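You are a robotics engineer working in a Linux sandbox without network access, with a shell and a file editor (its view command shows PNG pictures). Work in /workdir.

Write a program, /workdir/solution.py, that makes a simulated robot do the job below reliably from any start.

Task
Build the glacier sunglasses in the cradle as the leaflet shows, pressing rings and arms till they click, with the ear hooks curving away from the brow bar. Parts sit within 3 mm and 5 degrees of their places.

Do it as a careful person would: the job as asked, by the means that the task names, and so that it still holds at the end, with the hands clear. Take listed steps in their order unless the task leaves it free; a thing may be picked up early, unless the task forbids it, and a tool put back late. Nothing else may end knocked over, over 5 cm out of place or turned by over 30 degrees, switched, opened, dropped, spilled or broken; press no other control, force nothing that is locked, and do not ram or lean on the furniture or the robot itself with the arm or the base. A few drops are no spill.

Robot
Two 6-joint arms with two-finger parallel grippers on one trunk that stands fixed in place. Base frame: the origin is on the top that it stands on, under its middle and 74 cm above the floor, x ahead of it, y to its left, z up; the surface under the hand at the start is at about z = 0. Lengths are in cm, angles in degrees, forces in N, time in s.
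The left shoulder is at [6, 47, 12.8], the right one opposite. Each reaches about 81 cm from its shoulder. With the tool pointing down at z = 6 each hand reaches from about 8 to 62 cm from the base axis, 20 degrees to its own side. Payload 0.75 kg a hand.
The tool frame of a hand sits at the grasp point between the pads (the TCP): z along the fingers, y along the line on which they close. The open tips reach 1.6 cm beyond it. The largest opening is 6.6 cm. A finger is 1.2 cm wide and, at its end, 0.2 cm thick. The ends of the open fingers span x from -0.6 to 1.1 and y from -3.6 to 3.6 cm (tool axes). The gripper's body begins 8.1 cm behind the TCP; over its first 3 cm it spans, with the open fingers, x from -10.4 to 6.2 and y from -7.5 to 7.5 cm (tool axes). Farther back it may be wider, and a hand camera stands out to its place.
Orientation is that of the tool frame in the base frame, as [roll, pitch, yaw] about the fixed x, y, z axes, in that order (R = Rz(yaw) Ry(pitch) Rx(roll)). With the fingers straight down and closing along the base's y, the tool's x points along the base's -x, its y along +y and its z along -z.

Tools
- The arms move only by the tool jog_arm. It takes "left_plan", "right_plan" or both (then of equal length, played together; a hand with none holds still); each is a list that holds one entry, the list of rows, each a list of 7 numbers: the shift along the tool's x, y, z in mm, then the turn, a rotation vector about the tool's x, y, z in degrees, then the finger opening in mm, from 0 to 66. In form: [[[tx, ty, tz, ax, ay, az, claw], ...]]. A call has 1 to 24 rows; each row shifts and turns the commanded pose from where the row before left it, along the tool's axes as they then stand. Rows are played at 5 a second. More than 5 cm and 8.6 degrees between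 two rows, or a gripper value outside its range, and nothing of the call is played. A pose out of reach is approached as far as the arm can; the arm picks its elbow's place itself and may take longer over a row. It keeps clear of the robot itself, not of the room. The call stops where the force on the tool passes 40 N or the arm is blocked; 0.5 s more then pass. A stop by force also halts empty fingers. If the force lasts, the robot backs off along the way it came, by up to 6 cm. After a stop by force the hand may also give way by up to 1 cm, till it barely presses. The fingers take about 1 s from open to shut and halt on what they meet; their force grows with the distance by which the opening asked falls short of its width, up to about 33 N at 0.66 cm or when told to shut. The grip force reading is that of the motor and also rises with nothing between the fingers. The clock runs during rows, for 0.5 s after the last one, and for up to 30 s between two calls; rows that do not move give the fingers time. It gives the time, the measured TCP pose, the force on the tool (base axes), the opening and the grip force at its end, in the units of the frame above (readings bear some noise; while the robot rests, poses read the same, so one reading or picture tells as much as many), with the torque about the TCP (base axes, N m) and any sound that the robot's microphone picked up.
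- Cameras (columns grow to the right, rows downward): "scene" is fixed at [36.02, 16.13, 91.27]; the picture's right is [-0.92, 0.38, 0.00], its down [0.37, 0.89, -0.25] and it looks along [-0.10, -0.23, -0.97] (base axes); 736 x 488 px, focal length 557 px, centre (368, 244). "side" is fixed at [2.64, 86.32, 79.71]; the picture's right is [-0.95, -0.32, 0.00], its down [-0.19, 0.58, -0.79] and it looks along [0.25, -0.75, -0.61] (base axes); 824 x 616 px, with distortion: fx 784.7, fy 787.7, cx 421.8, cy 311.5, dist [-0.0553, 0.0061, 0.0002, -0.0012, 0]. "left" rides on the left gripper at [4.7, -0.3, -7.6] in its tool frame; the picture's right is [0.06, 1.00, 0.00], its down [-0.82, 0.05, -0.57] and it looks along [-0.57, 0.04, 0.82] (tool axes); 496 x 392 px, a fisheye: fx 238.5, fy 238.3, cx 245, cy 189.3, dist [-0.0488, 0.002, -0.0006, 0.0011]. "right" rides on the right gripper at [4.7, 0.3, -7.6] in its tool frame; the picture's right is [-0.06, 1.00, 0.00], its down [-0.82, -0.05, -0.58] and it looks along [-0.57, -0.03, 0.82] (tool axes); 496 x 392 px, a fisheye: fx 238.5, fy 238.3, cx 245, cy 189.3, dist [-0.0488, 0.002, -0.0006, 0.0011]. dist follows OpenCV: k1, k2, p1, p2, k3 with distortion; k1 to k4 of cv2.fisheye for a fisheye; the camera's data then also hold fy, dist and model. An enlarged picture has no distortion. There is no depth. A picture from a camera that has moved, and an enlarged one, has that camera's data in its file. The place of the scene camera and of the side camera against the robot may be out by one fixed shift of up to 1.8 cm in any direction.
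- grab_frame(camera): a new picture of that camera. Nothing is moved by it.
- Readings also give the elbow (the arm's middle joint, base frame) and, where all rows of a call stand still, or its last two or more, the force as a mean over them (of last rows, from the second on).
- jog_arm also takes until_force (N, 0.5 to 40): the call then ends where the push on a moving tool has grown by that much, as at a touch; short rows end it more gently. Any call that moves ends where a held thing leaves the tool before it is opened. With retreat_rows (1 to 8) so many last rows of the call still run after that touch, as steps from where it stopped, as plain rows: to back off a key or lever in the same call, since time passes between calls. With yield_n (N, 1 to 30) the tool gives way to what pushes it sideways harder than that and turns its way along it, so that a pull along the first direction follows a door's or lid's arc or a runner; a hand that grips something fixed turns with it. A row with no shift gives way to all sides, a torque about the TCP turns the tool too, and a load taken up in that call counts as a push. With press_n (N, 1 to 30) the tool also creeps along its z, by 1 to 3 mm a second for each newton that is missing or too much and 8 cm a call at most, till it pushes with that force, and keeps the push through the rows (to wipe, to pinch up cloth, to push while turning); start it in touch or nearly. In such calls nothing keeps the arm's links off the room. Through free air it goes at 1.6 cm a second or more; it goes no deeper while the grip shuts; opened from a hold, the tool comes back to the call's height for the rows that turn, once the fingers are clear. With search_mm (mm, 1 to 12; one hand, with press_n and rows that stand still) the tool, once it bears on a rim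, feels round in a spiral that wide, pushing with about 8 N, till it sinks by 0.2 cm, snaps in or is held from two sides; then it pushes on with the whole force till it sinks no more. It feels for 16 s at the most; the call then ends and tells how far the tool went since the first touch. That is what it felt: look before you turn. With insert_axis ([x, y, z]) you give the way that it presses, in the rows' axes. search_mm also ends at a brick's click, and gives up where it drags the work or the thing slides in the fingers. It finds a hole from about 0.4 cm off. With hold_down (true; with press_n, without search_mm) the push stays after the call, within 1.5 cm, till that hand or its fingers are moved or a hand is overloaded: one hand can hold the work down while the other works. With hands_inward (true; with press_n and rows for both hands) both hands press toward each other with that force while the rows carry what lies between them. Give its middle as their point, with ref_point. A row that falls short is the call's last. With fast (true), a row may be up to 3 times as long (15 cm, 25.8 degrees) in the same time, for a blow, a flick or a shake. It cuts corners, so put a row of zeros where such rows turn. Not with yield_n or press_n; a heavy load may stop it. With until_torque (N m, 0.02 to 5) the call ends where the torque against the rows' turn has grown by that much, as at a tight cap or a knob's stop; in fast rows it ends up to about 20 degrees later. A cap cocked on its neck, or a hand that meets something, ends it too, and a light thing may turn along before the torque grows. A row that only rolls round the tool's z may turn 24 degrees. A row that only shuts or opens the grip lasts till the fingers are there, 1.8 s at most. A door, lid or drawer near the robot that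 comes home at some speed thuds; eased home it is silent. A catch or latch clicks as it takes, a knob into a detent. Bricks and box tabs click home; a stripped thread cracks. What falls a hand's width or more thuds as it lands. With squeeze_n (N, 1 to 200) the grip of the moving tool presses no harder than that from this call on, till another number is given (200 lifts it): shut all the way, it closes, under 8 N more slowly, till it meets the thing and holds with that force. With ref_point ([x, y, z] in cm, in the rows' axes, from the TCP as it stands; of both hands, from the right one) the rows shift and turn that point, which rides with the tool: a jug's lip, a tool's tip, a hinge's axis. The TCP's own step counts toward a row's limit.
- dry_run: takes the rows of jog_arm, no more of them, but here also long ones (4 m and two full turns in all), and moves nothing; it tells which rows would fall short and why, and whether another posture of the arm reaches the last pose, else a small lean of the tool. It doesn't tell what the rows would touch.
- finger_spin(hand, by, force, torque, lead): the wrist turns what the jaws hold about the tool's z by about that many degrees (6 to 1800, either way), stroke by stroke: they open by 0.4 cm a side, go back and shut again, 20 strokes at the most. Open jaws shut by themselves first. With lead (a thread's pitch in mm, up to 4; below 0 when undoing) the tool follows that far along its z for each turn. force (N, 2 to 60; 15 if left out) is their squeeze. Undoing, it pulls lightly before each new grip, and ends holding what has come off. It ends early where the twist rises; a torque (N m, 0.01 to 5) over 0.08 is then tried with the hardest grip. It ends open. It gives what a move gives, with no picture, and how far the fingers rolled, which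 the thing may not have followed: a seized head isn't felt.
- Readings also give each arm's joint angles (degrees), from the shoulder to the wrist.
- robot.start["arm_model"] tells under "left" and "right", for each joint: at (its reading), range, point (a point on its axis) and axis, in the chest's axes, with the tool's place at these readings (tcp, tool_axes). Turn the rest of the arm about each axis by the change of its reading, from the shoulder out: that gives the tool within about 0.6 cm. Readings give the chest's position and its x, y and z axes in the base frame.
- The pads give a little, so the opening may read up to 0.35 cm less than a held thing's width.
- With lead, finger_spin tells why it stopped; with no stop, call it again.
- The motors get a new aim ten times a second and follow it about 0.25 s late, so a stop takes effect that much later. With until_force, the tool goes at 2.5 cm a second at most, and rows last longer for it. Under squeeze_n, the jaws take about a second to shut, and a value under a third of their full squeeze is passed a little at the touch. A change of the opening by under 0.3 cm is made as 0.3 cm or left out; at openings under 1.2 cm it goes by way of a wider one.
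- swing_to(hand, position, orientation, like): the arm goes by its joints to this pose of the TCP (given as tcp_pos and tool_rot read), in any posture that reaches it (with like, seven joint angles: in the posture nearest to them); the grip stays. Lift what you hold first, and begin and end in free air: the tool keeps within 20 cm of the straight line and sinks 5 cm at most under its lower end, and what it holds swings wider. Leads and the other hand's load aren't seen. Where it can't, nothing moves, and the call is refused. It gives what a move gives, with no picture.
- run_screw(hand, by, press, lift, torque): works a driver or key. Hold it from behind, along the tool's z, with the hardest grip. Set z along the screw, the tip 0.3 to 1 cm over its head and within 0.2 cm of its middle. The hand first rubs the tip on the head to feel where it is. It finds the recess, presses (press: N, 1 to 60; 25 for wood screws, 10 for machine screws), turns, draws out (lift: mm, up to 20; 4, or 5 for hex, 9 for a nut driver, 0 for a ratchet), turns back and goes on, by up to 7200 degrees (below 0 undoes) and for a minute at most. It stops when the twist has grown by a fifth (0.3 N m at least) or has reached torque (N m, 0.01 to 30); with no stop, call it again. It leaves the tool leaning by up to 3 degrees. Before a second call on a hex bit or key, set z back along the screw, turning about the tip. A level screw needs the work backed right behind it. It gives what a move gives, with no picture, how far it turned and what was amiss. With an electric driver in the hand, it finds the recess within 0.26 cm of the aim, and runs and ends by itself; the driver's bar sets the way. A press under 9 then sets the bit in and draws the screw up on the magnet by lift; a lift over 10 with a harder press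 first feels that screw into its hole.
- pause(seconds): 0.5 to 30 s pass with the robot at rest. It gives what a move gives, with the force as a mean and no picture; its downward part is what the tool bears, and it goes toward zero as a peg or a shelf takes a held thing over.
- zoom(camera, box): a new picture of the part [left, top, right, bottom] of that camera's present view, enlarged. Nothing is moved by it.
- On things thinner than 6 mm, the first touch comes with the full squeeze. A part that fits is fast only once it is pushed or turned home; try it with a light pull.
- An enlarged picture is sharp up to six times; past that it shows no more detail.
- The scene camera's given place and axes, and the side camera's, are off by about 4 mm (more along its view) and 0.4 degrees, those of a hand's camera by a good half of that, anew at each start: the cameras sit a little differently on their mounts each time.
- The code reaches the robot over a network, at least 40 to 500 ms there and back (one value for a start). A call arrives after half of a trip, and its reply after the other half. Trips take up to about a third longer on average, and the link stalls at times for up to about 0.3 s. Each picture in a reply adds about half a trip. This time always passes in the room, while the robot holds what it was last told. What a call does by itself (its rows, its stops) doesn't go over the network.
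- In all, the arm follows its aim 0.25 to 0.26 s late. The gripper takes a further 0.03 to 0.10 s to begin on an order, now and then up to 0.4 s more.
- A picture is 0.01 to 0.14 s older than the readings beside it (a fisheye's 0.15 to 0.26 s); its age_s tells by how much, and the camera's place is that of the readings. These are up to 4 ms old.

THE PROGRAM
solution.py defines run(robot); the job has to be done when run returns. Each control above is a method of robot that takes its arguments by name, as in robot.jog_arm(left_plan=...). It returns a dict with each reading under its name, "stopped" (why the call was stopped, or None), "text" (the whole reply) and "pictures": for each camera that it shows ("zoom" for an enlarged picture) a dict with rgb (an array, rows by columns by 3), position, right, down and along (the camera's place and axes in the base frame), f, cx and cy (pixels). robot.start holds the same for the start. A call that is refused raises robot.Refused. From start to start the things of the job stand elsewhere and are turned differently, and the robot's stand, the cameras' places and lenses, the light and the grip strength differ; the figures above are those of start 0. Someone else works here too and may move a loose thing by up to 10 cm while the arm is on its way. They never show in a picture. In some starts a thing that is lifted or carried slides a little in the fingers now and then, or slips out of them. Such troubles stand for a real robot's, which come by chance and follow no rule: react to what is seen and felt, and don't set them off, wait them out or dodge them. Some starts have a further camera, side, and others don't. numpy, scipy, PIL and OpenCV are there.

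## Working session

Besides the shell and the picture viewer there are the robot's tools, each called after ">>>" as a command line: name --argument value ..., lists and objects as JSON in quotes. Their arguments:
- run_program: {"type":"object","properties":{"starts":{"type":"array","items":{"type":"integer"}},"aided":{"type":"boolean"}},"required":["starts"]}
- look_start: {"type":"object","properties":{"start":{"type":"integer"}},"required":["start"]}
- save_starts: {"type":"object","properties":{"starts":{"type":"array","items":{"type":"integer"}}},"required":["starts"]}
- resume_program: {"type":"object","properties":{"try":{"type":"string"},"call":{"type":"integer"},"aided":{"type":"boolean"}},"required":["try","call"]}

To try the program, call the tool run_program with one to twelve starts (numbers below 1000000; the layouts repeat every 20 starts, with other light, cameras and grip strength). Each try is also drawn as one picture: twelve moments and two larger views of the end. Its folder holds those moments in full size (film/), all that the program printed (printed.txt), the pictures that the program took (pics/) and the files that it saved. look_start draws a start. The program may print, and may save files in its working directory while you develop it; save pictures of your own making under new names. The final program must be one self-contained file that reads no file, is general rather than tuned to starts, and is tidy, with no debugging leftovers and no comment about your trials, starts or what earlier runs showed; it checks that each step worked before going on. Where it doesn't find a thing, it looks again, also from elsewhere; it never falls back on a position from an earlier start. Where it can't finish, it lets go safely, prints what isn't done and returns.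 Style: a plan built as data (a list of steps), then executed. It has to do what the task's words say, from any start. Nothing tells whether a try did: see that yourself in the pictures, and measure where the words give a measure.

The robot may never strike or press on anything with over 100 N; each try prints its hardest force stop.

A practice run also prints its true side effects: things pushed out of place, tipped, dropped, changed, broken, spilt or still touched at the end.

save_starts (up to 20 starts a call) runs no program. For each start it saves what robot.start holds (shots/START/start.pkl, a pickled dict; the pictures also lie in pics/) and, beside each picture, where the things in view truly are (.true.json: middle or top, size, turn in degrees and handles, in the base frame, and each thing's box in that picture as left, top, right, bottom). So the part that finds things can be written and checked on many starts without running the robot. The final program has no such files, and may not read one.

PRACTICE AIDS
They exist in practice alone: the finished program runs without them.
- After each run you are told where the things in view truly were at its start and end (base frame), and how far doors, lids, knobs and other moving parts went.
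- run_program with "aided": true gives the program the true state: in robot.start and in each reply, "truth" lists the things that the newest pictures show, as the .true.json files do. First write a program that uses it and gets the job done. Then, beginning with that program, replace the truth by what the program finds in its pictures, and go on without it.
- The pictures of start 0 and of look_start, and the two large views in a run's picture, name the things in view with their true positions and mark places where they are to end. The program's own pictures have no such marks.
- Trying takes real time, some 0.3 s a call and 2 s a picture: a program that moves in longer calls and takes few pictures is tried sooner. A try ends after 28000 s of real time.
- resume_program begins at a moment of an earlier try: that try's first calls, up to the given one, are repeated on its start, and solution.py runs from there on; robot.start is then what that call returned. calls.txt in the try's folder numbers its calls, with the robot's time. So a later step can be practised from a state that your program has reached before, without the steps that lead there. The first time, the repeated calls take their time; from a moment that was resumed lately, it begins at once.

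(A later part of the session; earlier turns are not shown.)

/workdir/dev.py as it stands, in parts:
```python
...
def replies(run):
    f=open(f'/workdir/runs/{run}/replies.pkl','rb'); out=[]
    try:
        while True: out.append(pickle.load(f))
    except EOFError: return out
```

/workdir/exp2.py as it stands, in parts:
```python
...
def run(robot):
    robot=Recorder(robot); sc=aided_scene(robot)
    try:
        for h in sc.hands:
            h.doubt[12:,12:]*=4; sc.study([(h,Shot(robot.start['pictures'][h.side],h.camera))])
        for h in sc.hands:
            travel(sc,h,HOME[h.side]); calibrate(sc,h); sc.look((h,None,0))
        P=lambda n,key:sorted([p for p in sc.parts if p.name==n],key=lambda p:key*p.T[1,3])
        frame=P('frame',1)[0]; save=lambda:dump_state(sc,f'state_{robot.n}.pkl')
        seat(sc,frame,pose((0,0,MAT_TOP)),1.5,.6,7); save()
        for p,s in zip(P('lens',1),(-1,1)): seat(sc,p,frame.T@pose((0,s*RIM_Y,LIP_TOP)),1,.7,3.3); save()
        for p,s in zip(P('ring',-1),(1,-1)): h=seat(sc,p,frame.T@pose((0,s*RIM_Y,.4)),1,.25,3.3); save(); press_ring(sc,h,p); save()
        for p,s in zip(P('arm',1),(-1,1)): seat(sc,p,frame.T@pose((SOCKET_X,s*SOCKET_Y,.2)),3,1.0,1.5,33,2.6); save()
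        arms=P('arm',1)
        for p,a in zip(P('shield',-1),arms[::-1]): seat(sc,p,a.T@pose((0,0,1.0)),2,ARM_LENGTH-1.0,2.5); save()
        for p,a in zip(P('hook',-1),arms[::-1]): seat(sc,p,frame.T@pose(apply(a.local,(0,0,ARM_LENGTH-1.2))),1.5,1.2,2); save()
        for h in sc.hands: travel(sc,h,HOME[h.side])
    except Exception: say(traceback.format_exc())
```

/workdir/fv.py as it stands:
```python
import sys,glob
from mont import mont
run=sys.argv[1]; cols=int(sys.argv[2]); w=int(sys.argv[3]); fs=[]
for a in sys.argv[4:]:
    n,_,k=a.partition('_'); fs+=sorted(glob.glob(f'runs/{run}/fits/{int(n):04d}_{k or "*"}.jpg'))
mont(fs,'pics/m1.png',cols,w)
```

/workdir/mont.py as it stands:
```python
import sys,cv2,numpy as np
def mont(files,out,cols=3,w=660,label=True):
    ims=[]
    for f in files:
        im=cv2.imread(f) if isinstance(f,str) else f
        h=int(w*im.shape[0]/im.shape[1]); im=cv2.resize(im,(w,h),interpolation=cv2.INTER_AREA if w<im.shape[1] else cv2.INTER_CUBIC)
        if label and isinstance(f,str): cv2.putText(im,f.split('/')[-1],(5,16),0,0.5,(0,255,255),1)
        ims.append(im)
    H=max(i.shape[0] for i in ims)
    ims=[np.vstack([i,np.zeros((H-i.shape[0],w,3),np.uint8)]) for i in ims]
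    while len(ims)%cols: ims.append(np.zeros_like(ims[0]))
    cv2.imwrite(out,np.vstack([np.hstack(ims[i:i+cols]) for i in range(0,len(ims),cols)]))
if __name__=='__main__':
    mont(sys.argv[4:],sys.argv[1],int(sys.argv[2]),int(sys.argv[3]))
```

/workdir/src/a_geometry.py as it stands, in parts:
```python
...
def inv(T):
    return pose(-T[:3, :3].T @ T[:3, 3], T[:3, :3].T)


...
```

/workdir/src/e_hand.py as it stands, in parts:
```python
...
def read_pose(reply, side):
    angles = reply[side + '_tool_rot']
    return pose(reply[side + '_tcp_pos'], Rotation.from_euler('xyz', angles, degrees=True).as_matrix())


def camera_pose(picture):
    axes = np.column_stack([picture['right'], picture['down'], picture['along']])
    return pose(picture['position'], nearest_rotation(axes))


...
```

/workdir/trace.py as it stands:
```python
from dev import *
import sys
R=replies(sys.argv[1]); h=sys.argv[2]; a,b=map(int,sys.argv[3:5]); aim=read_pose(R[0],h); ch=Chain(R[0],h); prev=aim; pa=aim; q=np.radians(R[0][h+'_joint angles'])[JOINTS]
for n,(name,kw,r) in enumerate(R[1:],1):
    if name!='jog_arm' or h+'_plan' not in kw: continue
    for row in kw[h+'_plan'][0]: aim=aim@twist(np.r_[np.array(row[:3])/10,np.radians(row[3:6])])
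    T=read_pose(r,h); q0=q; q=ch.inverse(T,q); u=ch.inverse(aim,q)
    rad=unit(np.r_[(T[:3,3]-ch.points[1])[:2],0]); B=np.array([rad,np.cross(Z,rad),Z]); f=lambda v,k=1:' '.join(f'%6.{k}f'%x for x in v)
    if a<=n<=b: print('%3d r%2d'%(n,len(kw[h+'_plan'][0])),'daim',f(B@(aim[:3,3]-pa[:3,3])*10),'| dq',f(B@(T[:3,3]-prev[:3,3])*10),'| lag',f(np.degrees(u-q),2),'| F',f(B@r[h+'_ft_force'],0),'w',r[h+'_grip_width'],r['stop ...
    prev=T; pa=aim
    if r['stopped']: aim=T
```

>>> run_program --starts '[10,8]' --aided true

```text
start 10: the program ran to its end; ended at 899 s after 439 calls; force stops 0; side effects: none; picture: runs/011_start10/film.png
truly, at the start (base frame, cm): glacier frame middle [41.5, 16.2, 2.1], turned -90.0 degrees; dark lens middle [31.0, 21.2, 1.9], turned -90.0 degrees; side shield middle [39.4, -11.1, 2.1], turned 178.0 degrees; ear hook middle [41.1, -20.3, 3.7], turned -90.0 degrees; dark lens middle [31.0, 12.2, 1.9], turned -90.0 degrees; side shield middle [44.8, -16.8, 2.1], turned -12.0 degrees; ear hook middle [41.1, -24.8, 3.7], turned -90.0 degrees; lens ring middle [31.0, -13.8, 1.9], turned -90.0 degrees; temple arm middle [42.7, 2.8, 6.4], turned -90.0 degrees; lens ring middle [31.0, -22.8, 1.9], turned -90.0 degrees; temple arm middle [42.7, -3.2, 6.4], turned -90.0 degrees; frame cradle middle [33.0, -0.3, 1.9], turned -90.0 degrees; small parts board middle [35.5, -0.3, 1.7], turned -90.0 degrees; glacier sunglasses leaflet middle [59.0, 4.5, 13.3], turned -89.0 degrees
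truly, at the end (base frame, cm): glacier frame middle [33.0, -0.1, 3.2], turned -91.0 degrees; dark lens middle [33.1, 3.5, 2.9], turned -132.0 degrees; side shield middle [39.4, -11.1, 2.1], turned 178.0 degrees; ear hook middle [41.1, -20.3, 3.7], turned -90.0 degrees; dark lens middle [32.9, -3.7, 2.9], turned -103.0 degrees; side shield middle [44.8, -16.8, 2.1], turned -12.0 degrees; ear hook middle [41.1, -24.8, 3.7], turned -90.0 degrees; lens ring middle [33.1, 3.5, 3.3], turned 27.0 degrees; temple arm middle [42.7, 2.7, 6.4], turned -90.0 degrees; lens ring middle [33.0, -3.7, 3.3], turned 88.0 degrees; temple arm middle [42.7, -3.3, 6.4], turned -90.0 degrees; frame cradle middle [33.1, -0.2, 1.9], turned -90.0 degrees; small parts board middle [35.5, -0.3, 1.7], turned -90.0 degrees; glacier sunglasses leaflet middle [59.0, 4.5, 13.3], turned -89.0 degrees; purple t-shirt middle [38.2, 58.3, 4.8], its own corners (two of the hem, then the upper outer ends) [[37.4, 67.7, 0.8], [40.1, 57.3, 0.6], [25.3, 66.4, 1.6], [44.2, 65.3, 0.5]], the middle of its top edge [35.0, 47.3, 0.9], 12% lying open; laundry tray middle [36.0, 57.5, 2.5], turned -180.0 degrees

start 8: the program ran to its end; ended at 942 s after 460 calls; force stops 0; side effects: none; picture: runs/011_start8/film.png
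truly, at the start (base frame, cm): glacier frame middle [40.5, 20.7, 2.0], turned -105.0 degrees; dark lens middle [31.0, 21.2, 1.9], turned -90.0 degrees; side shield middle [45.4, -3.2, 2.1], turned 172.0 degrees; ear hook middle [41.1, -20.3, 3.7], turned -90.0 degrees; dark lens middle [31.0, 12.2, 1.9], turned -90.0 degrees; side shield middle [42.2, -12.6, 2.1], turned -109.0 degrees; ear hook middle [41.1, -24.8, 3.7], turned -90.0 degrees; lens ring middle [31.0, -13.8, 1.9], turned -90.0 degrees; temple arm middle [42.7, 2.8, 6.4], turned -90.0 degrees; lens ring middle [31.0, -22.8, 1.9], turned -90.0 degrees; temple arm middle [42.7, -3.2, 6.4], turned -90.0 degrees; frame cradle middle [33.0, -0.3, 1.9], turned -90.0 degrees; small parts board middle [35.5, -0.3, 1.7], turned -90.0 degrees; glacier sunglasses leaflet middle [58.9, 4.4, 13.3], turned -90.0 degrees
truly, at the end (base frame, cm): glacier frame middle [29.6, -2.5, 3.2], turned -96.0 degrees; dark lens middle [29.9, 1.1, 2.9], turned -54.0 degrees; side shield middle [41.5, -6.6, 2.1], turned 167.0 degrees; ear hook middle [35.7, -23.2, 3.7], turned -95.0 degrees; dark lens middle [29.2, -6.1, 2.9], turned -118.0 degrees; side shield middle [37.5, -15.6, 2.1], turned -114.0 degrees; ear hook middle [35.3, -27.7, 3.7], turned -95.0 degrees; lens ring middle [29.9, 1.0, 3.3], turned -64.0 degrees; temple arm middle [39.3, -0.6, 6.4], turned -95.0 degrees; lens ring middle [29.2, -6.1, 3.3], turned 81.0 degrees; temple arm middle [37.2, -3.7, 0.8], turned 154.0 degrees; frame cradle middle [29.5, -2.4, 1.9], turned -95.0 degrees; small parts board middle [31.8, -2.8, 1.7], turned -95.0 degrees; glacier sunglasses leaflet middle [58.9, 4.4, 13.3], turned -90.0 degrees
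```

```bash
cd /workdir && grep -v 'look@\|^cal\|^part\|^vantage' runs/011_start10/dev.txt | cut -c1-190 | head -120
```

```text
PLAN frame 1.4535803694860356 left [0.00 3.53 1.62 | 127.3 127.3 0.0]
at grasp True 0.03 [-0.02 0.03 -0.03 | 0.0 0.2 -0.2]
width 5.43 12.8 [-0.03 0.02 0.07 | 0.0 0.1 0.2]
in hand 5.43 [-0.01 -0.01 0.10 | 0.1 0.9 0.8]
high [-0.07 0.08 1.94 | 0.3 -0.4 -0.5]
hover True [-0.14 0.07 0.83 | 0.2 0.2 -0.2] TRUE [-0.1  0.1  4. ] yaw 0.0 tilt 1 size [15.1, 5.5, 1.2] MINE [-0.14  0.07  4.03]
hover True [-0.11 0.04 0.91 | 0.0 -0.0 -0.1] TRUE [-0.1  0.1  4. ] yaw 0.0 tilt 2 size [15.1, 5.5, 1.2] MINE [-0.11  0.04  4.11]
hover True [-0.13 0.07 0.91 | 0.4 0.1 0.2] TRUE [-0.1  0.1  4. ] yaw 0.0 tilt 2 size [15.1, 5.5, 1.2] MINE [-0.13  0.06  4.11]
    touch 76 tool [0.08 3.47 4.18 |  lag [-0.05  0.49  0.95  0.24 -0.9   0.01] F [-5.  1.  9.] w 5.43 [] 
low 0.59 [-0.04 -0.01 0.08 | 0.0 0.1 0.5] TRUE [0.  0.  3.2] yaw 1.0 tilt 0 size [15.1, 5.5, 1.2] MINE [-0.04 -0.01  3.28]
    eased 81 tool [0.07 3.46 4.19 |  lag [-0.06  0.21  0.48  0.26 -0.01 -0.1 ] F [ 6. -0.  6.] w 5.43 [] 
PLACED [-0.05 -0.07 0.05 | -0.0 -0.4 1.5] TRUE [ 0.  -0.1  3.2] yaw 2.0 tilt 0 size [15.1, 5.5, 1.2] MINE [-0.06 -0.07  3.25] []
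PLAN lens 0.8974709926873395 left [-0.11 0.18 1.44 | 84.7 146.7 -8.9]
at grasp True 0.09 [-0.14 0.03 0.03 | -0.1 -0.2 0.1]
width 4.46 14.1 [-0.14 -0.01 0.11 | -0.1 -0.4 -0.0]
in hand 4.46 [-0.11 -0.00 0.14 | 0.1 0.5 -0.1]
high [-0.04 -0.02 2.12 | -0.9 -0.7 -0.1]
hover True [-0.10 -0.02 0.95 | 0.3 0.1 -0.4] TRUE [ 0.  -3.6  3.9] yaw -19.0 tilt 0 size [4.6, 4.6, 0.2] MINE [-0.05 -3.67  3.89]
hover False [0.03 0.02 1.28 | -0.2 -0.0 0.3] TRUE [ 0.1 -3.6  4.2] yaw -19.0 tilt 1 size [4.6, 4.6, 0.2] MINE [ 0.07 -3.67  4.23]
    touch 142 tool [0.18 -3.72 4.97 | lag [ 0.01  0.01  1.14  0.38 -0.8  -0.15] F [-0.  1.  5.] w 4.46 [] 
low 0.46 [0.04 -0.05 0.68 | -0.4 -0.4 0.4] TRUE [ 0.1 -3.7  3.6] yaw -19.0 tilt 1 size [4.6, 4.6, 0.2] MINE [ 0.07 -3.74  3.63]
    eased 147 tool [0.19 -3.68 4.92 | lag [ 0.01 -0.19  0.79  0.37 -0.26 -0.12] F [-11.  -0.   0.] w 4.46 [] 
PLACED [-0.05 -0.00 -0.02 | 0.5 -0.8 0.3] TRUE [ 0.  -3.5  2.9] yaw -20.0 tilt 0 size [4.6, 4.6, 0.2] MINE [-0.03 -3.62  2.95] []
PLAN lens 0.6974267975625247 left [0.05 -0.04 1.45 | 61.6 169.1 0.0]
at grasp True -0.02 [0.03 0.07 0.02 | -0.1 0.2 -0.2]
width 4.43 13.5 [-0.03 -0.00 0.03 | -0.1 -0.0 -0.2]
in hand 4.43 [-0.01 -0.01 0.08 | -0.2 0.0 -0.2]
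high [-0.04 0.00 2.19 | -0.5 1.4 0.2]
hover True [-0.05 -0.07 1.11 | -0.3 0.1 -0.1] TRUE [-0.1  3.7  4. ] yaw -40.0 tilt 2 size [4.6, 4.6, 0.2] MINE [-0.12  3.64  4.08]
hover True [-0.17 -0.01 1.07 | -0.3 -0.1 0.1] TRUE [-0.1  3.8  4. ] yaw -40.0 tilt 2 size [4.6, 4.6, 0.2] MINE [-0.17  3.78  4.04]
hover True [-0.10 -0.06 1.06 | -0.1 0.0 0.1] TRUE [-0.1  3.7  4. ] yaw -40.0 tilt 1 size [4.6, 4.6, 0.2] MINE [-0.15  3.7   4.02]
    touch 213 tool [-0.05 3.50 4.89 | lag [ 0.01  0.78  0.91  0.23 -0.93  0.25] F [ 2. -0. 14.] w 4.46 [] 
low 0.64 [-0.13 -0.06 0.75 | -0.1 0.1 -0.1] TRUE [-0.1  3.6  3.6] yaw -40.0 tilt 2 size [4.6, 4.6, 0.2] MINE [-0.16  3.72  3.7 ]
    eased 218 tool [-0.06 3.52 4.88 | lag [ 0.02  0.38  0.51  0.2  -0.05  0.24] F [-2.  0.  5.] w 4.43 [] 
PLACED [-0.01 -0.01 -0.01 | -0.6 1.4 0.3] TRUE [0.  3.8 2.9] yaw -41.0 tilt 0 size [4.6, 4.6, 0.2] MINE [-0.03  3.68  2.92] []
PLAN ring 0.4292905787425837 right [-0.05 0.04 1.72 | 169.1 -61.6 0.0]
at grasp True -0.06 [-0.07 0.03 -0.02 | 0.0 -0.0 -0.2]
width 5.1 14.2 [-0.04 0.03 0.04 | 0.1 -0.0 -0.3]
in hand 5.1 [-0.24 0.02 0.03 | 0.1 -0.2 -0.2]
high [0.14 0.15 1.66 | 0.1 0.3 0.0]
hover False [0.21 0.20 0.66 | 0.0 -0.1 -0.2] TRUE [-0.3  3.8  3.9] yaw 118.0 tilt 0 size [5.3, 5.2, 0.5] MINE [-0.33  3.77  3.94]
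hover False [0.07 0.12 0.80 | 0.1 -0.0 -0.2] TRUE [-0.1  3.7  4.1] yaw 118.0 tilt 0 size [5.3, 5.2, 0.5] MINE [-0.19  3.7   4.08]
hover False [0.07 0.19 0.48 | 0.3 0.0 0.2] TRUE [-0.2  3.7  3.8] yaw 119.0 tilt 0 size [5.3, 5.2, 0.5] MINE [-0.26  3.67  3.76]
    touch 295 tool [0.06 3.31 4.85 |  lag [ 0.21  0.11  0.93  0.19 -0.75  0.2 ] F [13. -1. 10.] w 5.1 [] 
low 0.40 [-0.01 0.02 0.13 | -0.1 -0.4 -0.3] TRUE [0.  3.7 3.4] yaw 119.0 tilt 1 size [5.3, 5.2, 0.5] MINE [-0.09  3.66  3.41]
    eased 300 tool [0.08 3.34 4.84 |  lag [ 0.21 -0.01  0.6   0.2  -0.3   0.1 ] F [-11.  -1.   1.] w 5.1 [] 
PLACED [-0.03 -0.01 0.12 | 0.4 -0.5 -0.6] TRUE [0.  3.6 3.4] yaw 118.0 tilt 0 size [5.3, 5.2, 0.5] MINE [-0.04  3.66  3.39] []
    over 317 tool [-0.08 3.64 5.43 | lag [-0.18 -0.54  0.75  0.58 -0.45 -0.14] F [11.  0.  3.] w 4.56 [] 
    push 0.3 318 tool [-0.04 3.68 5.30 | lag [-0.16 -0.6   1.2   0.55 -0.74 -0.13] F [16.  0.  6.] w 4.56 [] 
    push 0.6 319 tool [-0.03 3.72 5.30 | lag [-0.16 -0.43  1.45  0.49 -0.97 -0.23] F [6. 0. 7.] w 4.56 [] 
    push 0.9 320 tool [-0.03 3.74 5.30 | lag [-0.15 -0.18  1.55  0.42 -1.13 -0.22] F [11.  0. 10.] w 4.56 [] 
    push 1.2 321 tool [-0.02 3.74 5.29 | lag [-0.16  0.12  1.53  0.45 -1.19 -0.24] F [12. -0. 13.] w 4.56 [] 
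    push 1.5 322 tool [-0.02 3.75 5.28 | lag [-0.16  0.3   1.75  0.42 -1.49 -0.25] F [ 8. -1. 15.] w 4.56 [] 
    push 1.8 323 tool [-0.01 3.77 5.26 | lag [-0.14  0.54  1.82  0.36 -1.62 -0.23] F [ 5.  0. 17.] w 4.56 [] 
    push 2.1 324 tool [-0.02 3.75 5.19 | lag [-0.16  0.94  1.52  0.39 -1.49 -0.26] F [-3.  0. 16.] w 4.56 [] 
    push 2.4 325 tool [-0.01 3.78 5.19 | lag [-0.15  1.17  1.65  0.33 -1.66 -0.25] F [ 0.  0. 19.] w 4.56 [] 
    push 2.7 326 tool [-0.04 3.83 5.16 | lag [-0.22  1.44  1.65  0.36 -1.72 -0.32] F [-5.  1. 22.] w 4.56 [] 
    push 3.0 327 tool [-0.02 3.87 5.16 | lag [-0.21  1.54  2.05  0.33 -2.11 -0.33] F [-1.  0. 26.] w 4.56 [] 
RING [-0.00 3.62 0.39 | 0.9 -0.0 118.6] TRUE [0.  3.7 3.3] yaw 117.0 tilt 0 size [5.3, 5.2, 0.5] MINE [-0.07  3.68  3.26]
PLAN ring 0.3169886781584691 right [-0.01 0.07 1.72 | 137.9 -115.7 0.0]
at grasp True -0.05 [-0.02 -0.03 -0.03 | 0.1 0.2 0.2]
width 5.18 13.8 [0.00 0.06 0.10 | -0.1 -0.0 -0.1]
in hand 5.18 [-0.12 0.00 0.07 | -0.1 0.5 0.1]
high [0.12 0.04 1.51 | 0.4 -0.1 0.3]
hover True [0.15 0.03 0.48 | 0.3 -0.1 0.1] TRUE [-0.3 -3.5  3.7] yaw 182.0 tilt 0 size [5.3, 5.2, 0.5] MINE [-0.31 -3.58  3.76]
hover False [0.21 0.02 0.61 | 0.3 -0.2 0.5] TRUE [-0.3 -3.6  3.9] yaw 182.0 tilt 1 size [5.3, 5.2, 0.5] MINE [-0.34 -3.61  3.88]
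hover True [0.15 -0.05 0.45 | 0.4 -0.2 0.1] TRUE [-0.2 -3.6  3.7] yaw 181.0 tilt 1 size [5.3, 5.2, 0.5] MINE [-0.28 -3.55  3.72]
    touch 398 tool [-0.05 -3.70 4.87  lag [-0.09  0.3   0.77  0.17 -0.71  0.09] F [ 7. -0.  9.] w 5.21 [] 
low 0.48 [0.04 -0.01 0.17 | -0.4 0.1 0.2] TRUE [-0.1 -3.6  3.5] yaw 181.0 tilt 1 size [5.3, 5.2, 0.5] MINE [-0.18 -3.57  3.44]
    eased 403 tool [0.01 -3.75 4.85 | lag [-0.1   0.1   0.37  0.18  0.03  0.1 ] F [-1.  0.  2.] w 5.18 [] 
PLACED [0.03 -0.02 0.16 | 0.7 -0.7 -0.1] TRUE [-0.1 -3.5  3.4] yaw 180.0 tilt 0 size [5.3, 5.2, 0.5] MINE [-0.17 -3.54  3.43] []
    over 418 tool [-0.19 -3.58 5.50  lag [-0.02 -0.19  0.34  0.24 -0.27 -0.19] F [2. 0. 1.] w 4.48 [] 
    push 0.3 419 tool [-0.14 -3.49 5.47  lag [-0.03 -0.04  0.61  0.26 -0.41 -0.22] F [ 5. -1.  3.] w 4.48 [] 
    push 0.6 420 tool [-0.14 -3.51 5.28  lag [-0.06  0.19  0.43  0.34 -0.24 -0.27] F [8. 0. 6.] w 4.48 [] 
    push 0.9 421 tool [-0.12 -3.49 5.27  lag [-0.03  0.46  0.52  0.28 -0.4  -0.23] F [ 8. -0. 11.] w 4.48 [] 
    push 1.2 422 tool [-0.10 -3.44 5.27  lag [-0.04  0.74  0.62  0.3  -0.5  -0.26] F [ 4. -1. 14.] w 4.48 [] 
    push 1.5 423 tool [-0.07 -3.39 5.26  lag [-0.05  0.92  0.9   0.31 -0.81 -0.28] F [ 2.  0. 14.] w 4.48 [] 
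    push 1.8 424 tool [-0.05 -3.38 5.26  lag [-0.02  1.31  0.81  0.25 -0.75 -0.24] F [ 2. -0. 18.] w 4.48 [] 
    push 2.1 425 tool [-0.04 -3.36 5.25  lag [-0.03  1.65  0.76  0.27 -0.77 -0.27] F [ 1. -0. 19.] w 4.48 [] 
    push 2.4 426 tool [-0.03 -3.38 5.16  lag [ 0.04  1.86  0.81  0.19 -0.96  0.12] F [-1. -0. 21.] w 4.51 [] 
    push 2.7 427 tool [0.00 -3.36 5.16 | lag [ 0.01  2.13  0.93  0.27 -1.15  0.05] F [-9. -0. 25.] w 4.56 [] 
    push 3.0 428 tool [0.02 -3.31 5.15 | lag [ 0.03  2.39  1.07  0.21 -1.32  0.08] F [-3. -1. 29.] w 4.59 [] 
RING [0.00 -3.58 0.36 | -1.0 0.2 179.7] TRUE [-0.1 -3.5  3.3] yaw 178.0 tilt 0 size [5.3, 5.2, 0.5] MINE [-0.12 -3.53  3.26]
PLAN arm 0.1026220702975056 right [-0.07 0.00 5.00 | 180.0 -0.0 0.0]
Traceback (most recent call last):
  File "solution.py", line 1256, in run
    for p,s in zip(P('arm',1),(-1,1)): seat(sc,p,frame.T@pose((SOCKET_X,s*SOCKET_Y,.2)),3,1.0,1.5,33,2.6); save()
                                       ~~~~^^^^^^^^^^^^^^^^^^^^^^^^^^^^^^^^^^^^^^^^^^^^^^^^^^^^^^^^^^^^^^
  File "solution.py", line 1217, in seat
    travel(sc,o,HOME[o.side]); pick(sc,hand,part,g,lift,squeeze)
                               ~~~~^^^^^^^^^^^^^^^^^^^^^^^^^^^^^
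  File "solution.py", line 1195, in pick
    travel(sc,hand,backed(T())); part.loosen(.05,1); peek(sc,hand,part); back=-T()[:3,2]
    ~~~~~~^^^^^^^^^^^^^^^^^^^^^
  File "solution.py", line 948, in travel
    check(hand, hand.play(aims + aims[-1:]))
                ~~~~~~~~~^^^^^^^^^^^^^^^^^^
  File "solution.py", line 740, in play
    reply = self.robot.jog_arm(**{self.side + '_plan': [rows]}, **options)
  File "solution.py", line 1134, in call
    r=getattr(s.r,name)(**kw); s.n+=1; s.t=r.get('t',s.t); s.last=r; s.truth=r.get('truth',s.__dict__.get('truth'))
Refused: row 1 steps farther than a row can; nothing moved
```

```bash
cd /workdir && grep -v 'look@\|^cal\|^part\|^vantage' runs/011_start8/dev.txt | cut -c1-170 | sed -n '/PLAN ring/,$p' | grep -v 'push [01]\.[0-9]' | head -70; python - <<'E'
from dev import *
R=replies('011_start10')
for n in (324,426): print(R[n][2]['text'][:900],'\n')
print(set(l[:60] for r in R[1:] for l in r[2]['text'].split('\n') if not l.startswith(('left','right','t:','chest'))) )
E
```

```text
PLAN ring 0.46032330591537174 right [-0.10 -0.17 1.71 | -84.7 146.7 8.9]
at grasp True 0.11 [-0.03 0.01 -0.01 | 0.1 -0.1 0.1]
width 5.15 12.9 [0.08 0.03 0.21 | -0.1 0.2 -0.0]
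in hand 5.12 [0.08 0.00 0.16 | -0.1 0.7 0.3]
high [0.12 0.06 1.63 | 0.6 -0.9 0.1]
hover False [0.13 -0.03 0.37 | 0.3 0.4 -0.0] TRUE [0.1 3.7 3.6] yaw 36.0 tilt 1 size [5.3, 5.2, 0.5] MINE [0.06 3.74 3.66]
hover True [0.10 0.19 0.64 | -0.1 -0.3 0.3] TRUE [0.1 3.7 3.9] yaw 36.0 tilt 1 size [5.3, 5.2, 0.5] MINE [0.07 3.76 3.95]
hover True [0.20 -0.04 0.61 | -0.1 0.0 0.1] TRUE [0.3 3.6 3.9] yaw 36.0 tilt 1 size [5.3, 5.2, 0.5] MINE [0.3  3.65 3.92]
    touch 302 tool [0.24 3.42 4.94 |  lag [-0.01  0.5   1.04 -0.07 -0.82 -0.11] F [11. -1. 12.] w 5.12 [] 
low 0.48 [0.23 -0.03 0.31 | 0.3 -0.3 0.0] TRUE [0.4 3.7 3.6] yaw 36.0 tilt 1 size [5.3, 5.2, 0.5] MINE [0.34 3.68 3.6 ]
    eased 307 tool [0.25 3.37 4.94 |  lag [ 0.01  0.33  0.63 -0.16 -0.15 -0.09] F [-6. -0.  3.] w 5.12 [] 
PLACED [-0.01 0.01 0.13 | 0.9 -0.5 0.0] TRUE [0.1 3.6 3.4] yaw 32.0 tilt 0 size [5.3, 5.2, 0.5] MINE [0.09 3.55 3.41] []
    over 322 tool [0.08 3.55 5.49 |  lag [-0.17 -0.02  0.2   0.05  0.13  0.22] F [11. -0.  4.] w 4.51 [] 
    push 2.1 329 tool [0.17 3.64 5.17 |  lag [-0.08  1.68  0.37 -0.1  -0.3   0.22] F [ 3.  0. 18.] w 4.54 [] 
    push 2.4 330 tool [0.19 3.66 5.17 |  lag [-0.07  1.84  0.63 -0.08 -0.58  0.23] F [ 4. -1. 20.] w 4.58 [] 
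    push 2.7 331 tool [0.21 3.69 5.14 |  lag [-0.03  2.16  0.53 -0.2  -0.51  0.38] F [ 6. -0. 24.] w 4.61 [] 
    push 3.0 332 tool [0.22 3.73 5.14 |  lag [-0.04  2.3   0.85 -0.19 -0.82  0.36] F [ 4.  0. 27.] w 4.61 [] 
RING [-0.01 3.60 0.42 | 0.7 -0.5 40.4] TRUE [0.1 3.6 3.3] yaw 31.0 tilt 0 size [5.3, 5.2, 0.5] MINE [0.07 3.57 3.3 ]
PLAN ring 0.31700410026749226 right [-0.01 -0.07 1.72 | 137.9 115.7 0.0]
at grasp True -0.05 [-0.05 0.06 0.02 | 0.0 -0.1 -0.1]
width 5.22 12.9 [-0.08 -0.08 0.12 | 0.1 -0.0 0.1]
in hand 5.22 [0.21 0.01 0.09 | 0.4 -2.7 -0.2]
high [-0.19 -0.03 1.73 | 0.1 -0.2 0.1]
hover True [-0.11 -0.05 0.63 | 0.1 -0.0 -0.2] TRUE [ 0.06 -3.6   3.9 ] yaw 179.0 tilt 1 size [5.3, 5.2, 0.5] MINE [ 0.04 -3.61  3.94]
hover False [-0.03 -0.06 0.46 | -0.4 0.1 0.2] TRUE [ 0.06 -3.6   3.7 ] yaw 179.0 tilt 1 size [5.3, 5.2, 0.5] MINE [-0.01 -3.63  3.78]
hover True [-0.11 -0.01 0.53 | -0.2 -0.0 -0.0] TRUE [ 0.16 -3.7   3.8 ] yaw 179.0 tilt 1 size [5.3, 5.2, 0.5] MINE [ 0.08 -3.69  3.86]
    touch 401 tool [-0.13 -3.74 4.87  lag [-0.14  0.83  0.76 -0.03 -0.83 -0.09] F [ 6. -0. 15.] w 5.22 [] 
low 0.63 [-0.05 -0.01 0.16 | -0.7 -0.2 0.1] TRUE [ 0.16 -3.6   3.5 ] yaw 179.0 tilt 1 size [5.3, 5.2, 0.5] MINE [ 0.05 -3.67  3.49]
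    eased 406 tool [-0.14 -3.79 4.88  lag [-0.13  0.51  0.28 -0.07  0.07 -0.18] F [-4. -1.  4.] w 5.22 [] 
PLACED [0.02 0.00 0.09 | -0.7 -0.7 -0.2] TRUE [ 0.06 -3.7   3.4 ] yaw 178.0 tilt 0 size [5.3, 5.2, 0.5] MINE [-0.02 -3.67  3.41] []
    over 419 tool [0.01 -3.70 5.48 | lag [-0.02  0.36  0.39 -0.01 -0.23 -0.03] F [ 1. -0.  3.] w 4.48 [] 
    push 2.1 426 tool [0.14 -3.51 5.17 | lag [ 0.    1.91  1.22  0.07 -1.49  0.08] F [-2. -0. 26.] w 4.48 [] 
    push 2.4 427 tool [0.16 -3.47 5.17 | lag [-0.    2.2   1.31  0.08 -1.64  0.07] F [-3. -1. 28.] w 4.48 [] 
    push 2.7 428 tool [0.25 -3.31 5.15 | lag [ 0.02  2.48  1.36  0.03 -1.35  0.4 ] F [-3. -0. 31.] w 4.48 [] 
    push 3.0 429 tool [0.28 -3.26 5.15 | lag [ 0.01  2.75  1.48  0.04 -1.52  0.39] F [-1. -0. 35.] w 4.48 [] 
RING [0.00 -3.62 0.39 | 2.2 -0.7 179.8] TRUE [ 0.  -3.8  3.3] yaw 176.0 tilt 0 size [5.3, 5.2, 0.5] MINE [ 0.01 -3.69  3.31]
PLAN arm 0.19352182047415423 right [-0.14 0.00 4.99 | 0.0 165.0 0.0]
at grasp True 0.13 [-0.06 0.06 -0.02 | -0.3 0.0 0.1]
width 0.32 32.9 [-0.08 0.01 0.10 | -0.3 0.0 0.1]
in hand 0.32 [-0.15 0.02 0.18 | 0.0 1.0 -0.5]
Traceback (most recent call last):
  File "solution.py", line 1256, in run
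    for p,s in zip(P('arm',1),(-1,1)): seat(sc,p,frame.T@pose((SOCKET_X,s*SOCKET_Y,.2)),3,1.0,1.5,33,2.6); save()
                                       ~~~~^^^^^^^^^^^^^^^^^^^^^^^^^^^^^^^^^^^^^^^^^^^^^^^^^^^^^^^^^^^^^^
  File "solution.py", line 1220, in seat
    V=vantage(sc,o,focus(),unit(focus()-hand.camera.T[:3,3])); say('vantage',tw(V)); set_opening(o,WIDEST); travel(sc,o,V)
                                                                                                            ~~~~~~^^^^^^^^
  File "solution.py", line 948, in travel
    check(hand, hand.play(aims + aims[-1:]))
    ~~~~~^^^^^^^^^^^^^^^^^^^^^^^^^^^^^^^^^^^
  File "solution.py", line 894, in check
    raise Trouble(f'the {hand.side} hand was stopped: {stopped}')
<run_path>.Trouble: the left hand was stopped: stopped in row 8 (right hand): the held thing left the tool; the commanded pose is now the measured one

t: 649.9
left_tcp_pos: [17.93, 3.25, 17.06]
left_tool_rot: [176.7, 51.7, 176.3]
left_ft_force: [0.4, -0.2, 0.1]
left_moment: [0.01, 0.02, -0.03]
left_grip_width: 6.59
left_grip_force: 0.0
left_joint angles: [94.9, 19.5, 0.0, 89.3, -52.0, 82.5, 105.5]
left_elbow: [4.7, 31.4, 39.09]
right_tcp_pos: [32.73, 3.31, 5.34]
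right_tool_rot: [-179.5, -1.9, 80.4]
right_ft_force: [-2.0, -2.7, 15.8]
right_moment: [-0.45, 0.08, -0.01]
right_grip_width: 4.56
right_grip_force: 0.0
right_joint angles: [61.6, 48.9, 0.0, 46.3, 1.1, 83.1, 161.1]
right_elbow: [18.59, -23.69, 27.99]
right joints allow a turn about the tool's z of: [10.0, -330.0]
chest position: [0.0, -0.01, 12.83]
chest axes: [[1.0, 0.0, 0.0002], [0.0, 1.0, 0.0], [-0.0002, 0.0, 1.0]]
heard: snap 

t: 867.8
left_tcp_pos: [8.84, -2.7, 27.37]
left_tool_rot: [170.8, 48.1, 170.4]
left_ft_force: [1.2, -0.1, -0.1]
left_moment: [0.02, -0.01, 0.01]
left_grip_width: 6.59
left_grip_force: 0.0
left_joint angles: [103.5, 36.8, 0.0, 39.1, -50.7, 111.3, 81.5]
left_elbow: [0.7, 24.9, 33.28]
right_tcp_pos: [32.84, -3.79, 5.3]
right_tool_rot: [179.4, -2.4, 100.2]
right_ft_force: [-0.4, -1.2, 20.6]
right_moment: [-0.5, 0.44, 0.1]
right_grip_width: 4.51
right_grip_force: 0.2
right_joint angles: [57.7, 33.6, 0.0, 74.4, 1.2, 69.8, 137.1]
right_elbow: [17.5, -28.82, 34.49]
right joints allow a turn about the tool's z of: [30.0, -310.0]
chest position: [0.0, -0.01, 12.83]
chest axes: [[1.0, 0.0, 0.0002], [0.0, 1.0, 0.0], [-0.0002, 0.0, 1.0]]
heard: snap 

{'heard: snap', '2.86 times; it has an f, cx and cy of its own', '2.22 times; it has an f, cx and cy of its own', '1.83 times; it has an f, cx and cy of its own', '3.90 times; it has an f, cx and cy of its own', 'taken', '3.26 times; it has an f, cx and cy of its own', '2.09 times; it has an f, cx and cy of its own', '0.95 times; it has an f, cx and cy of its own', '2.49 times; it has an f, cx and cy of its own', '4.33 times; it has an f, cx and cy of its own', '2.54 times; it has an f, cx and cy of its own', '2.98 times; it has an f, cx and cy of its own', '2.89 times; it has an f, cx and cy of its own', '3.92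 times; it has an f, cx and cy of its own', '1.25 times; it has an f, cx and cy of its own', '1.49 times; it has an f, cx and cy of its own', '1.55 times; it has an f, cx and cy of its own', '4.30 times; it has an f, cx and cy of its own', '3.63 times; it has an f, cx and cy of its own', '2.97 times; it has an f, cx and cy of its own', '3.89 times; it has an f, cx and cy of its own', '2.67 times; it has an f, cx and cy of its own', '2.91 times; it has an f, cx and cy of its own', '2.94 times; it has an f, cx and cy of its own', '1.52 times; it has an f, cx and cy of its own', '1.36 times; it has an f, cx and cy of its own', '2.99 times; it has an f, cx and cy of its own', '2.87 times; it has an f, cx and cy of its own', '2.07 times; it has an f, cx and cy of its own', '4.00 times; it has an f, cx and cy of its own', '4.42 times; it has an f, cx and cy of its own', '2.77 times; it has an f, cx and cy of its own', '0.96 times; it has an f, cx and cy of its own', '2.92 times; it has an f, cx and cy of its own', '4.36 times; it has an f, cx and cy of its own', '2.17 times; it has an f, cx and cy of its own', '2.55 times; it has an f, cx and cy of its own', '1.50 times; it has an f, cx and cy of its own', '4.28 times; it has an f, cx and cy of its own', '2.10 times; it has an f, cx and cy of its own', '1.53 times; it has an f, cx and cy of its own', '3.00 times; it has an f, cx and cy of its own', '2.51 times; it has an f, cx and cy of its own', '4.40 times; it has an f, cx and cy of its own', '2.23 times; it has an f, cx and cy of its own', '1.77 times; it has an f, cx and cy of its own', '2.95 times; it has an f, cx and cy of its own', '2.19 times; it has an f, cx and cy of its own', '4.31 times; it has an f, cx and cy of its own', '2.72 times; it has an f, cx and cy of its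 own', '1.15 times; it has an f, cx and cy of its own', '2.79 times; it has an f, cx and cy of its own', '2.08 times; it has an f, cx and cy of its own', '3.02 times; it has an f, cx and cy of its own', '4.35 times; it has an f, cx and cy of its own', '1.57 times; it has an f, cx and cy of its own', '2.96 times; it has an f, cx and cy of its own', '2.20 times; it has an f, cx and cy of its own', '3.01 times; it has an f, cx and cy of its own', '2.88 times; it has an f, cx and cy of its own', '2.84 times; it has an f, cx and cy of its own', '1.79 times; it has an f, cx and cy of its own', '1.59 times; it has an f, cx and cy of its own', '2.42 times; it has an f, cx and cy of its own'}
```

```bash
cd /workdir && sed -n '/PLAN arm/,$p' runs/011_start8/dev.txt | grep -v '^  File\|^    \|^Trace' | cut -c1-200; python trace.py 011_start8 right 440 460 | cut -c1-170; python trace.py 011_start8 left 456 460 | cut -c1-150; ls runs/011_start8/fits | tail -8; python fv.py 011_start8 3 500 $(ls runs/011_start8/fits | tail -6 | cut -c1-4 | uniq)
```

```text
PLAN arm 0.19352182047415423 right [-0.14 0.00 4.99 | 0.0 165.0 0.0]
  look@441 t=904 0.4s r[0.16 0.23 -0.10 | -0.3 -0.9 -0.1] bo146/229 fr14/16 sh25/29 ho10/10 sh18/23 ar30/30 ar45/66
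  look@445 t=911 0.3s r[-0.02 0.02 0.03 | 0.1 -0.0 0.0] bo167/223 sh16/19 ho11/11 sh20/23 ar26/26 ar57/84
part arm [9.70 -3.03 0.74 | 0.2 -1.8 3.1]
at grasp True 0.13 [-0.06 0.06 -0.02 | -0.3 0.0 0.1]
width 0.32 32.9 [-0.08 0.01 0.10 | -0.3 0.0 0.1]
  look@453 t=926 0.3s r[-0.16 0.17 0.02 | -0.1 -0.3 -0.2] bo128/177 sh17/20 ho12/12 sh21/24 ar35/36 ar85/109
in hand 0.32 [-0.15 0.02 0.18 | 0.0 1.0 -0.5]
  look@457 t=934 1.4s r[0.00 0.00 0.00 | 0.0 0.0 0.0] bo0/298 fr0/86 ri0/44 ri0/63 ar0/71
vantage [-14.57 -7.12 17.04 | 0.0 130.0 0.0]
<run_path>.Trouble: the left hand was stopped: stopped in row 8 (right hand): the held thing left the tool; the commanded pose is now the measured one

442 r 2 daim    0.0    0.0    0.0 | dq   -0.2   -0.4   -0.9 | lag  -0.05   0.15   0.69  -0.28  -0.45   0.06 | F     -1      0      4 w 1.76  
443 r17 daim    1.3   -7.9  -29.7 | dq    0.6   -7.3  -29.9 | lag  -0.15   0.29   0.41  -0.20  -0.46   0.01 | F     -3      0      3 w 1.76  
446 r16 daim    2.2   -2.3  -10.9 | dq    2.7   -2.1  -11.2 | lag  -0.10   0.08   0.78  -0.44  -0.73   0.04 | F     -4      1      3 w 1.76  
447 r 3 daim    0.5   -0.4   -2.3 | dq    0.9   -0.3   -1.2 | lag  -0.14   0.33   0.50  -0.31  -0.34   0.04 | F     -1      0      4 w 1.76  
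448 r 2 daim    0.2   -0.2   -1.0 | dq    0.2   -0.4   -0.7 | lag  -0.09   0.39   0.43  -0.38  -0.25   0.12 | F      4     -0      4 w 1.76  
449 r 2 daim    0.0    0.0    0.0 | dq    0.0   -0.8   -1.1 | lag  -0.01   0.35   0.30  -0.38  -0.06   0.16 | F      2      1      6 w 0.32  
450 r24 daim    0.0    0.0   35.5 | dq   -3.0    0.1   17.4 | lag  -0.08  -1.20  -0.25  -0.24   0.17  -0.10 | F     -2     -0     -6 w 0.32  
451 r 3 daim   -0.0   -0.1    4.5 | dq   -0.2    0.1    3.2 | lag  -0.11  -1.35  -0.20  -0.20   0.06  -0.07 | F     -2     -1     -7 w 0.32  
454 r24 daim  -76.7   51.2   22.4 | dq  -74.0   49.8   28.3 | lag  -0.04  -1.09   0.14  -0.01   0.24  -0.22 | F     19     -2      0 w 0.74  
455 r 3 daim   -6.0    4.5    4.1 | dq   -5.9    4.7    4.7 | lag  -0.09  -1.15   0.34   0.05   0.03  -0.22 | F     15     -1     -1 w 0.74  
458 r 2 daim    0.0    0.0    0.0 | dq    1.0   -0.3    5.2 | lag  -0.04   0.15  -0.16   0.03   0.18  -0.01 | F      1      0     -1 w 6.59  
459 r 6 daim  -12.2   -1.1   70.9 | dq  -12.6   -0.5   65.0 | lag  -0.01  -0.20  -0.89   0.16   0.37  -0.11 | F      1      0     -4 w 6.59  
460 r23 daim  124.4 -331.5    6.6 | dq   83.8  -62.0   23.6 | lag  38.85  38.58 -44.83 -34.42  17.49  49.71 | F      2     -0      2 w 6.59 stopped in
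0441_0.jpg
0441_1.jpg
0445_0.jpg
0445_1.jpg
0453_0.jpg
0453_1.jpg
0457_0.jpg
0457_1.jpg
```

View /workdir/pics/m1.png

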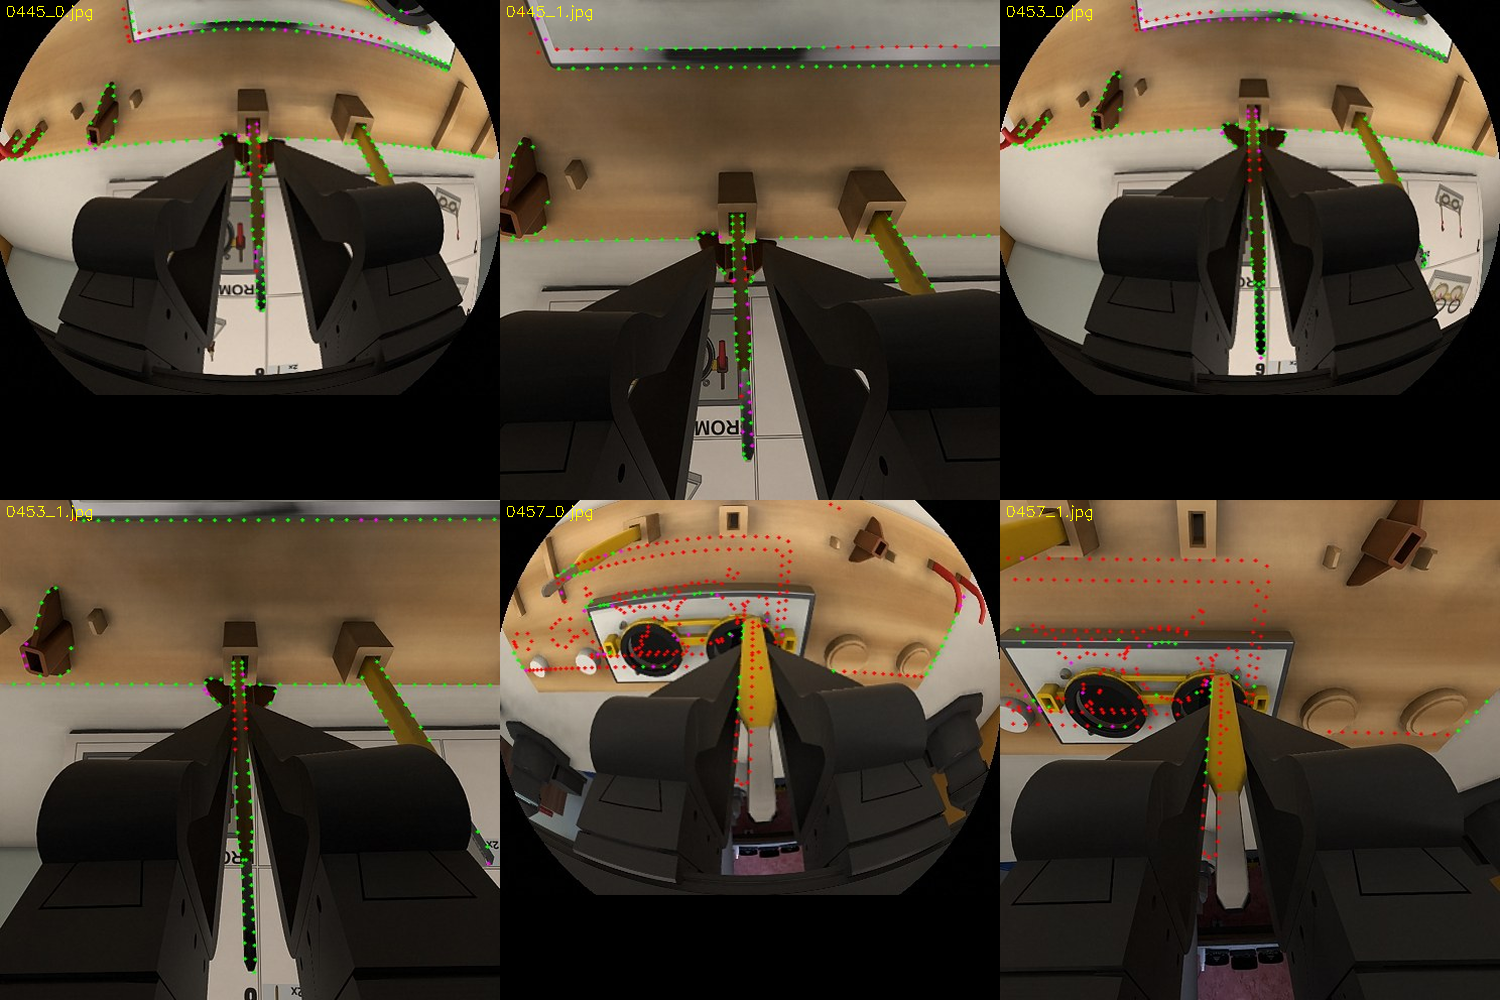

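```bash
cd /workdir && sed -n '/^high/,/^low/p' runs/011_start10/dev.txt | head -8 | cut -c1-150; python - <<'E'
from dev import *
R=replies('011_start10'); cam=inv(read_pose(R[0],'left'))@camera_pose(R[0]['pictures']['left'])
for n in range(52,72):
    name,kw,r=R[n]
    T=read_pose(r,'left') if 'left_tcp_pos' in r else None
    C=[camera_pose(p)@inv(cam) for p in r['pictures'].values()] if kw.get('camera')=='left' else []
    print(n,name,kw.get('camera',''),r.get('t'),T[:3,3] if T is not None else '',[c[:3,3] for c in C],r.get('left_tool_rot'))
name,kw,r=R[-1]; print(name,np.array(kw['right_plan'][0])[[0,-1]])
E
```

```text
high [-0.07 0.08 1.94 | 0.3 -0.4 -0.5]
  look@55 t=89 1.1s l[0.00 -0.01 0.01 | -0.0 -0.0 0.0] r[0.02 0.00 0.01 | -0.0 -0.0 0.0] bo497/685 fr476/551 sh31/34 ho25/27 le20/21 sh19/19 ho19/20 r
hover True [-0.14 0.07 0.83 | 0.2 0.2 -0.2] TRUE [-0.1  0.1  4. ] yaw 0.0 tilt 1 size [15.1, 5.5, 1.2] MINE [-0.14  0.07  4.03]
  look@64 t=112 1.1s l[-0.00 0.00 0.01 | -0.0 0.0 -0.0] r[0.00 -0.00 -0.00 | 0.0 -0.0 0.0] bo497/665 fr327/525 sh31/32 ho27/29 le21/22 sh23/23 ho19/20
hover True [-0.11 0.04 0.91 | 0.0 -0.0 -0.1] TRUE [-0.1  0.1  4. ] yaw 0.0 tilt 2 size [15.1, 5.5, 1.2] MINE [-0.11  0.04  4.11]
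  look@70 t=123 1.1s l[0.01 0.00 0.00 | -0.0 -0.0 0.0] r[0.01 0.00 0.00 | 0.0 -0.0 -0.0] bo505/675 fr353/518 sh30/31 ho25/27 le21/22 sh23/23 ho20/20 r
hover True [-0.13 0.07 0.91 | 0.4 0.1 0.2] TRUE [-0.1  0.1  4. ] yaw 0.0 tilt 2 size [15.1, 5.5, 1.2] MINE [-0.13  0.06  4.11]
    touch 76 tool [0.08 3.47 4.18 |  lag [-0.05  0.49  0.95  0.24 -0.9   0.01] F [-5.  1.  9.] w 5.43 [] 
52 grab_frame left None  [array([32.945,  3.289,  4.889])] None
53 grab_frame right None  [] None
54 zoom left None  [array([32.945,  3.299,  4.879])] None
55 zoom right None  [] None
56 jog_arm  95.4 [33.18  3.11  5.09] [] [-179.7, -1.3, 87.1]
57 jog_arm  99.6 [33.03  3.37  4.61] [] [-179.6, -1.6, 86.7]
58 jog_arm  104.0 [33.11  3.18  5.09] [] [-179.7, -1.4, 86.7]
59 jog_arm  108.3 [33.12  3.15  5.1 ] [] [-179.7, -1.3, 86.7]
60 jog_arm  112.5 [33.09  3.23  5.  ] [] [-179.7, -1.3, 86.7]
61 grab_frame left None  [array([32.961,  3.265,  4.994])] None
62 grab_frame right None  [] None
63 zoom left None  [array([32.961,  3.276,  4.984])] None
64 zoom right None  [] None
65 jog_arm  119.0 [33.11  3.16  5.2 ] [] [-179.7, -1.2, 86.6]
66 jog_arm  123.2 [33.06  3.24  5.01] [] [-179.6, -1.3, 87.1]
67 grab_frame left None  [array([32.932,  3.279,  5.018])] None
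68 grab_frame right None  [] None
69 zoom left None  [array([32.921,  3.28 ,  5.007])] None
70 zoom right None  [] None
71 jog_arm  126.6 [33.05  3.22  4.85] [] [-179.6, -1.1, 87.0]
jog_arm [[ 0.2  -2.2   0.1   0.04  0.   -6.95 35.1 ]
 [-0.   -0.   -0.   -0.    0.   -0.   35.1 ]]
```

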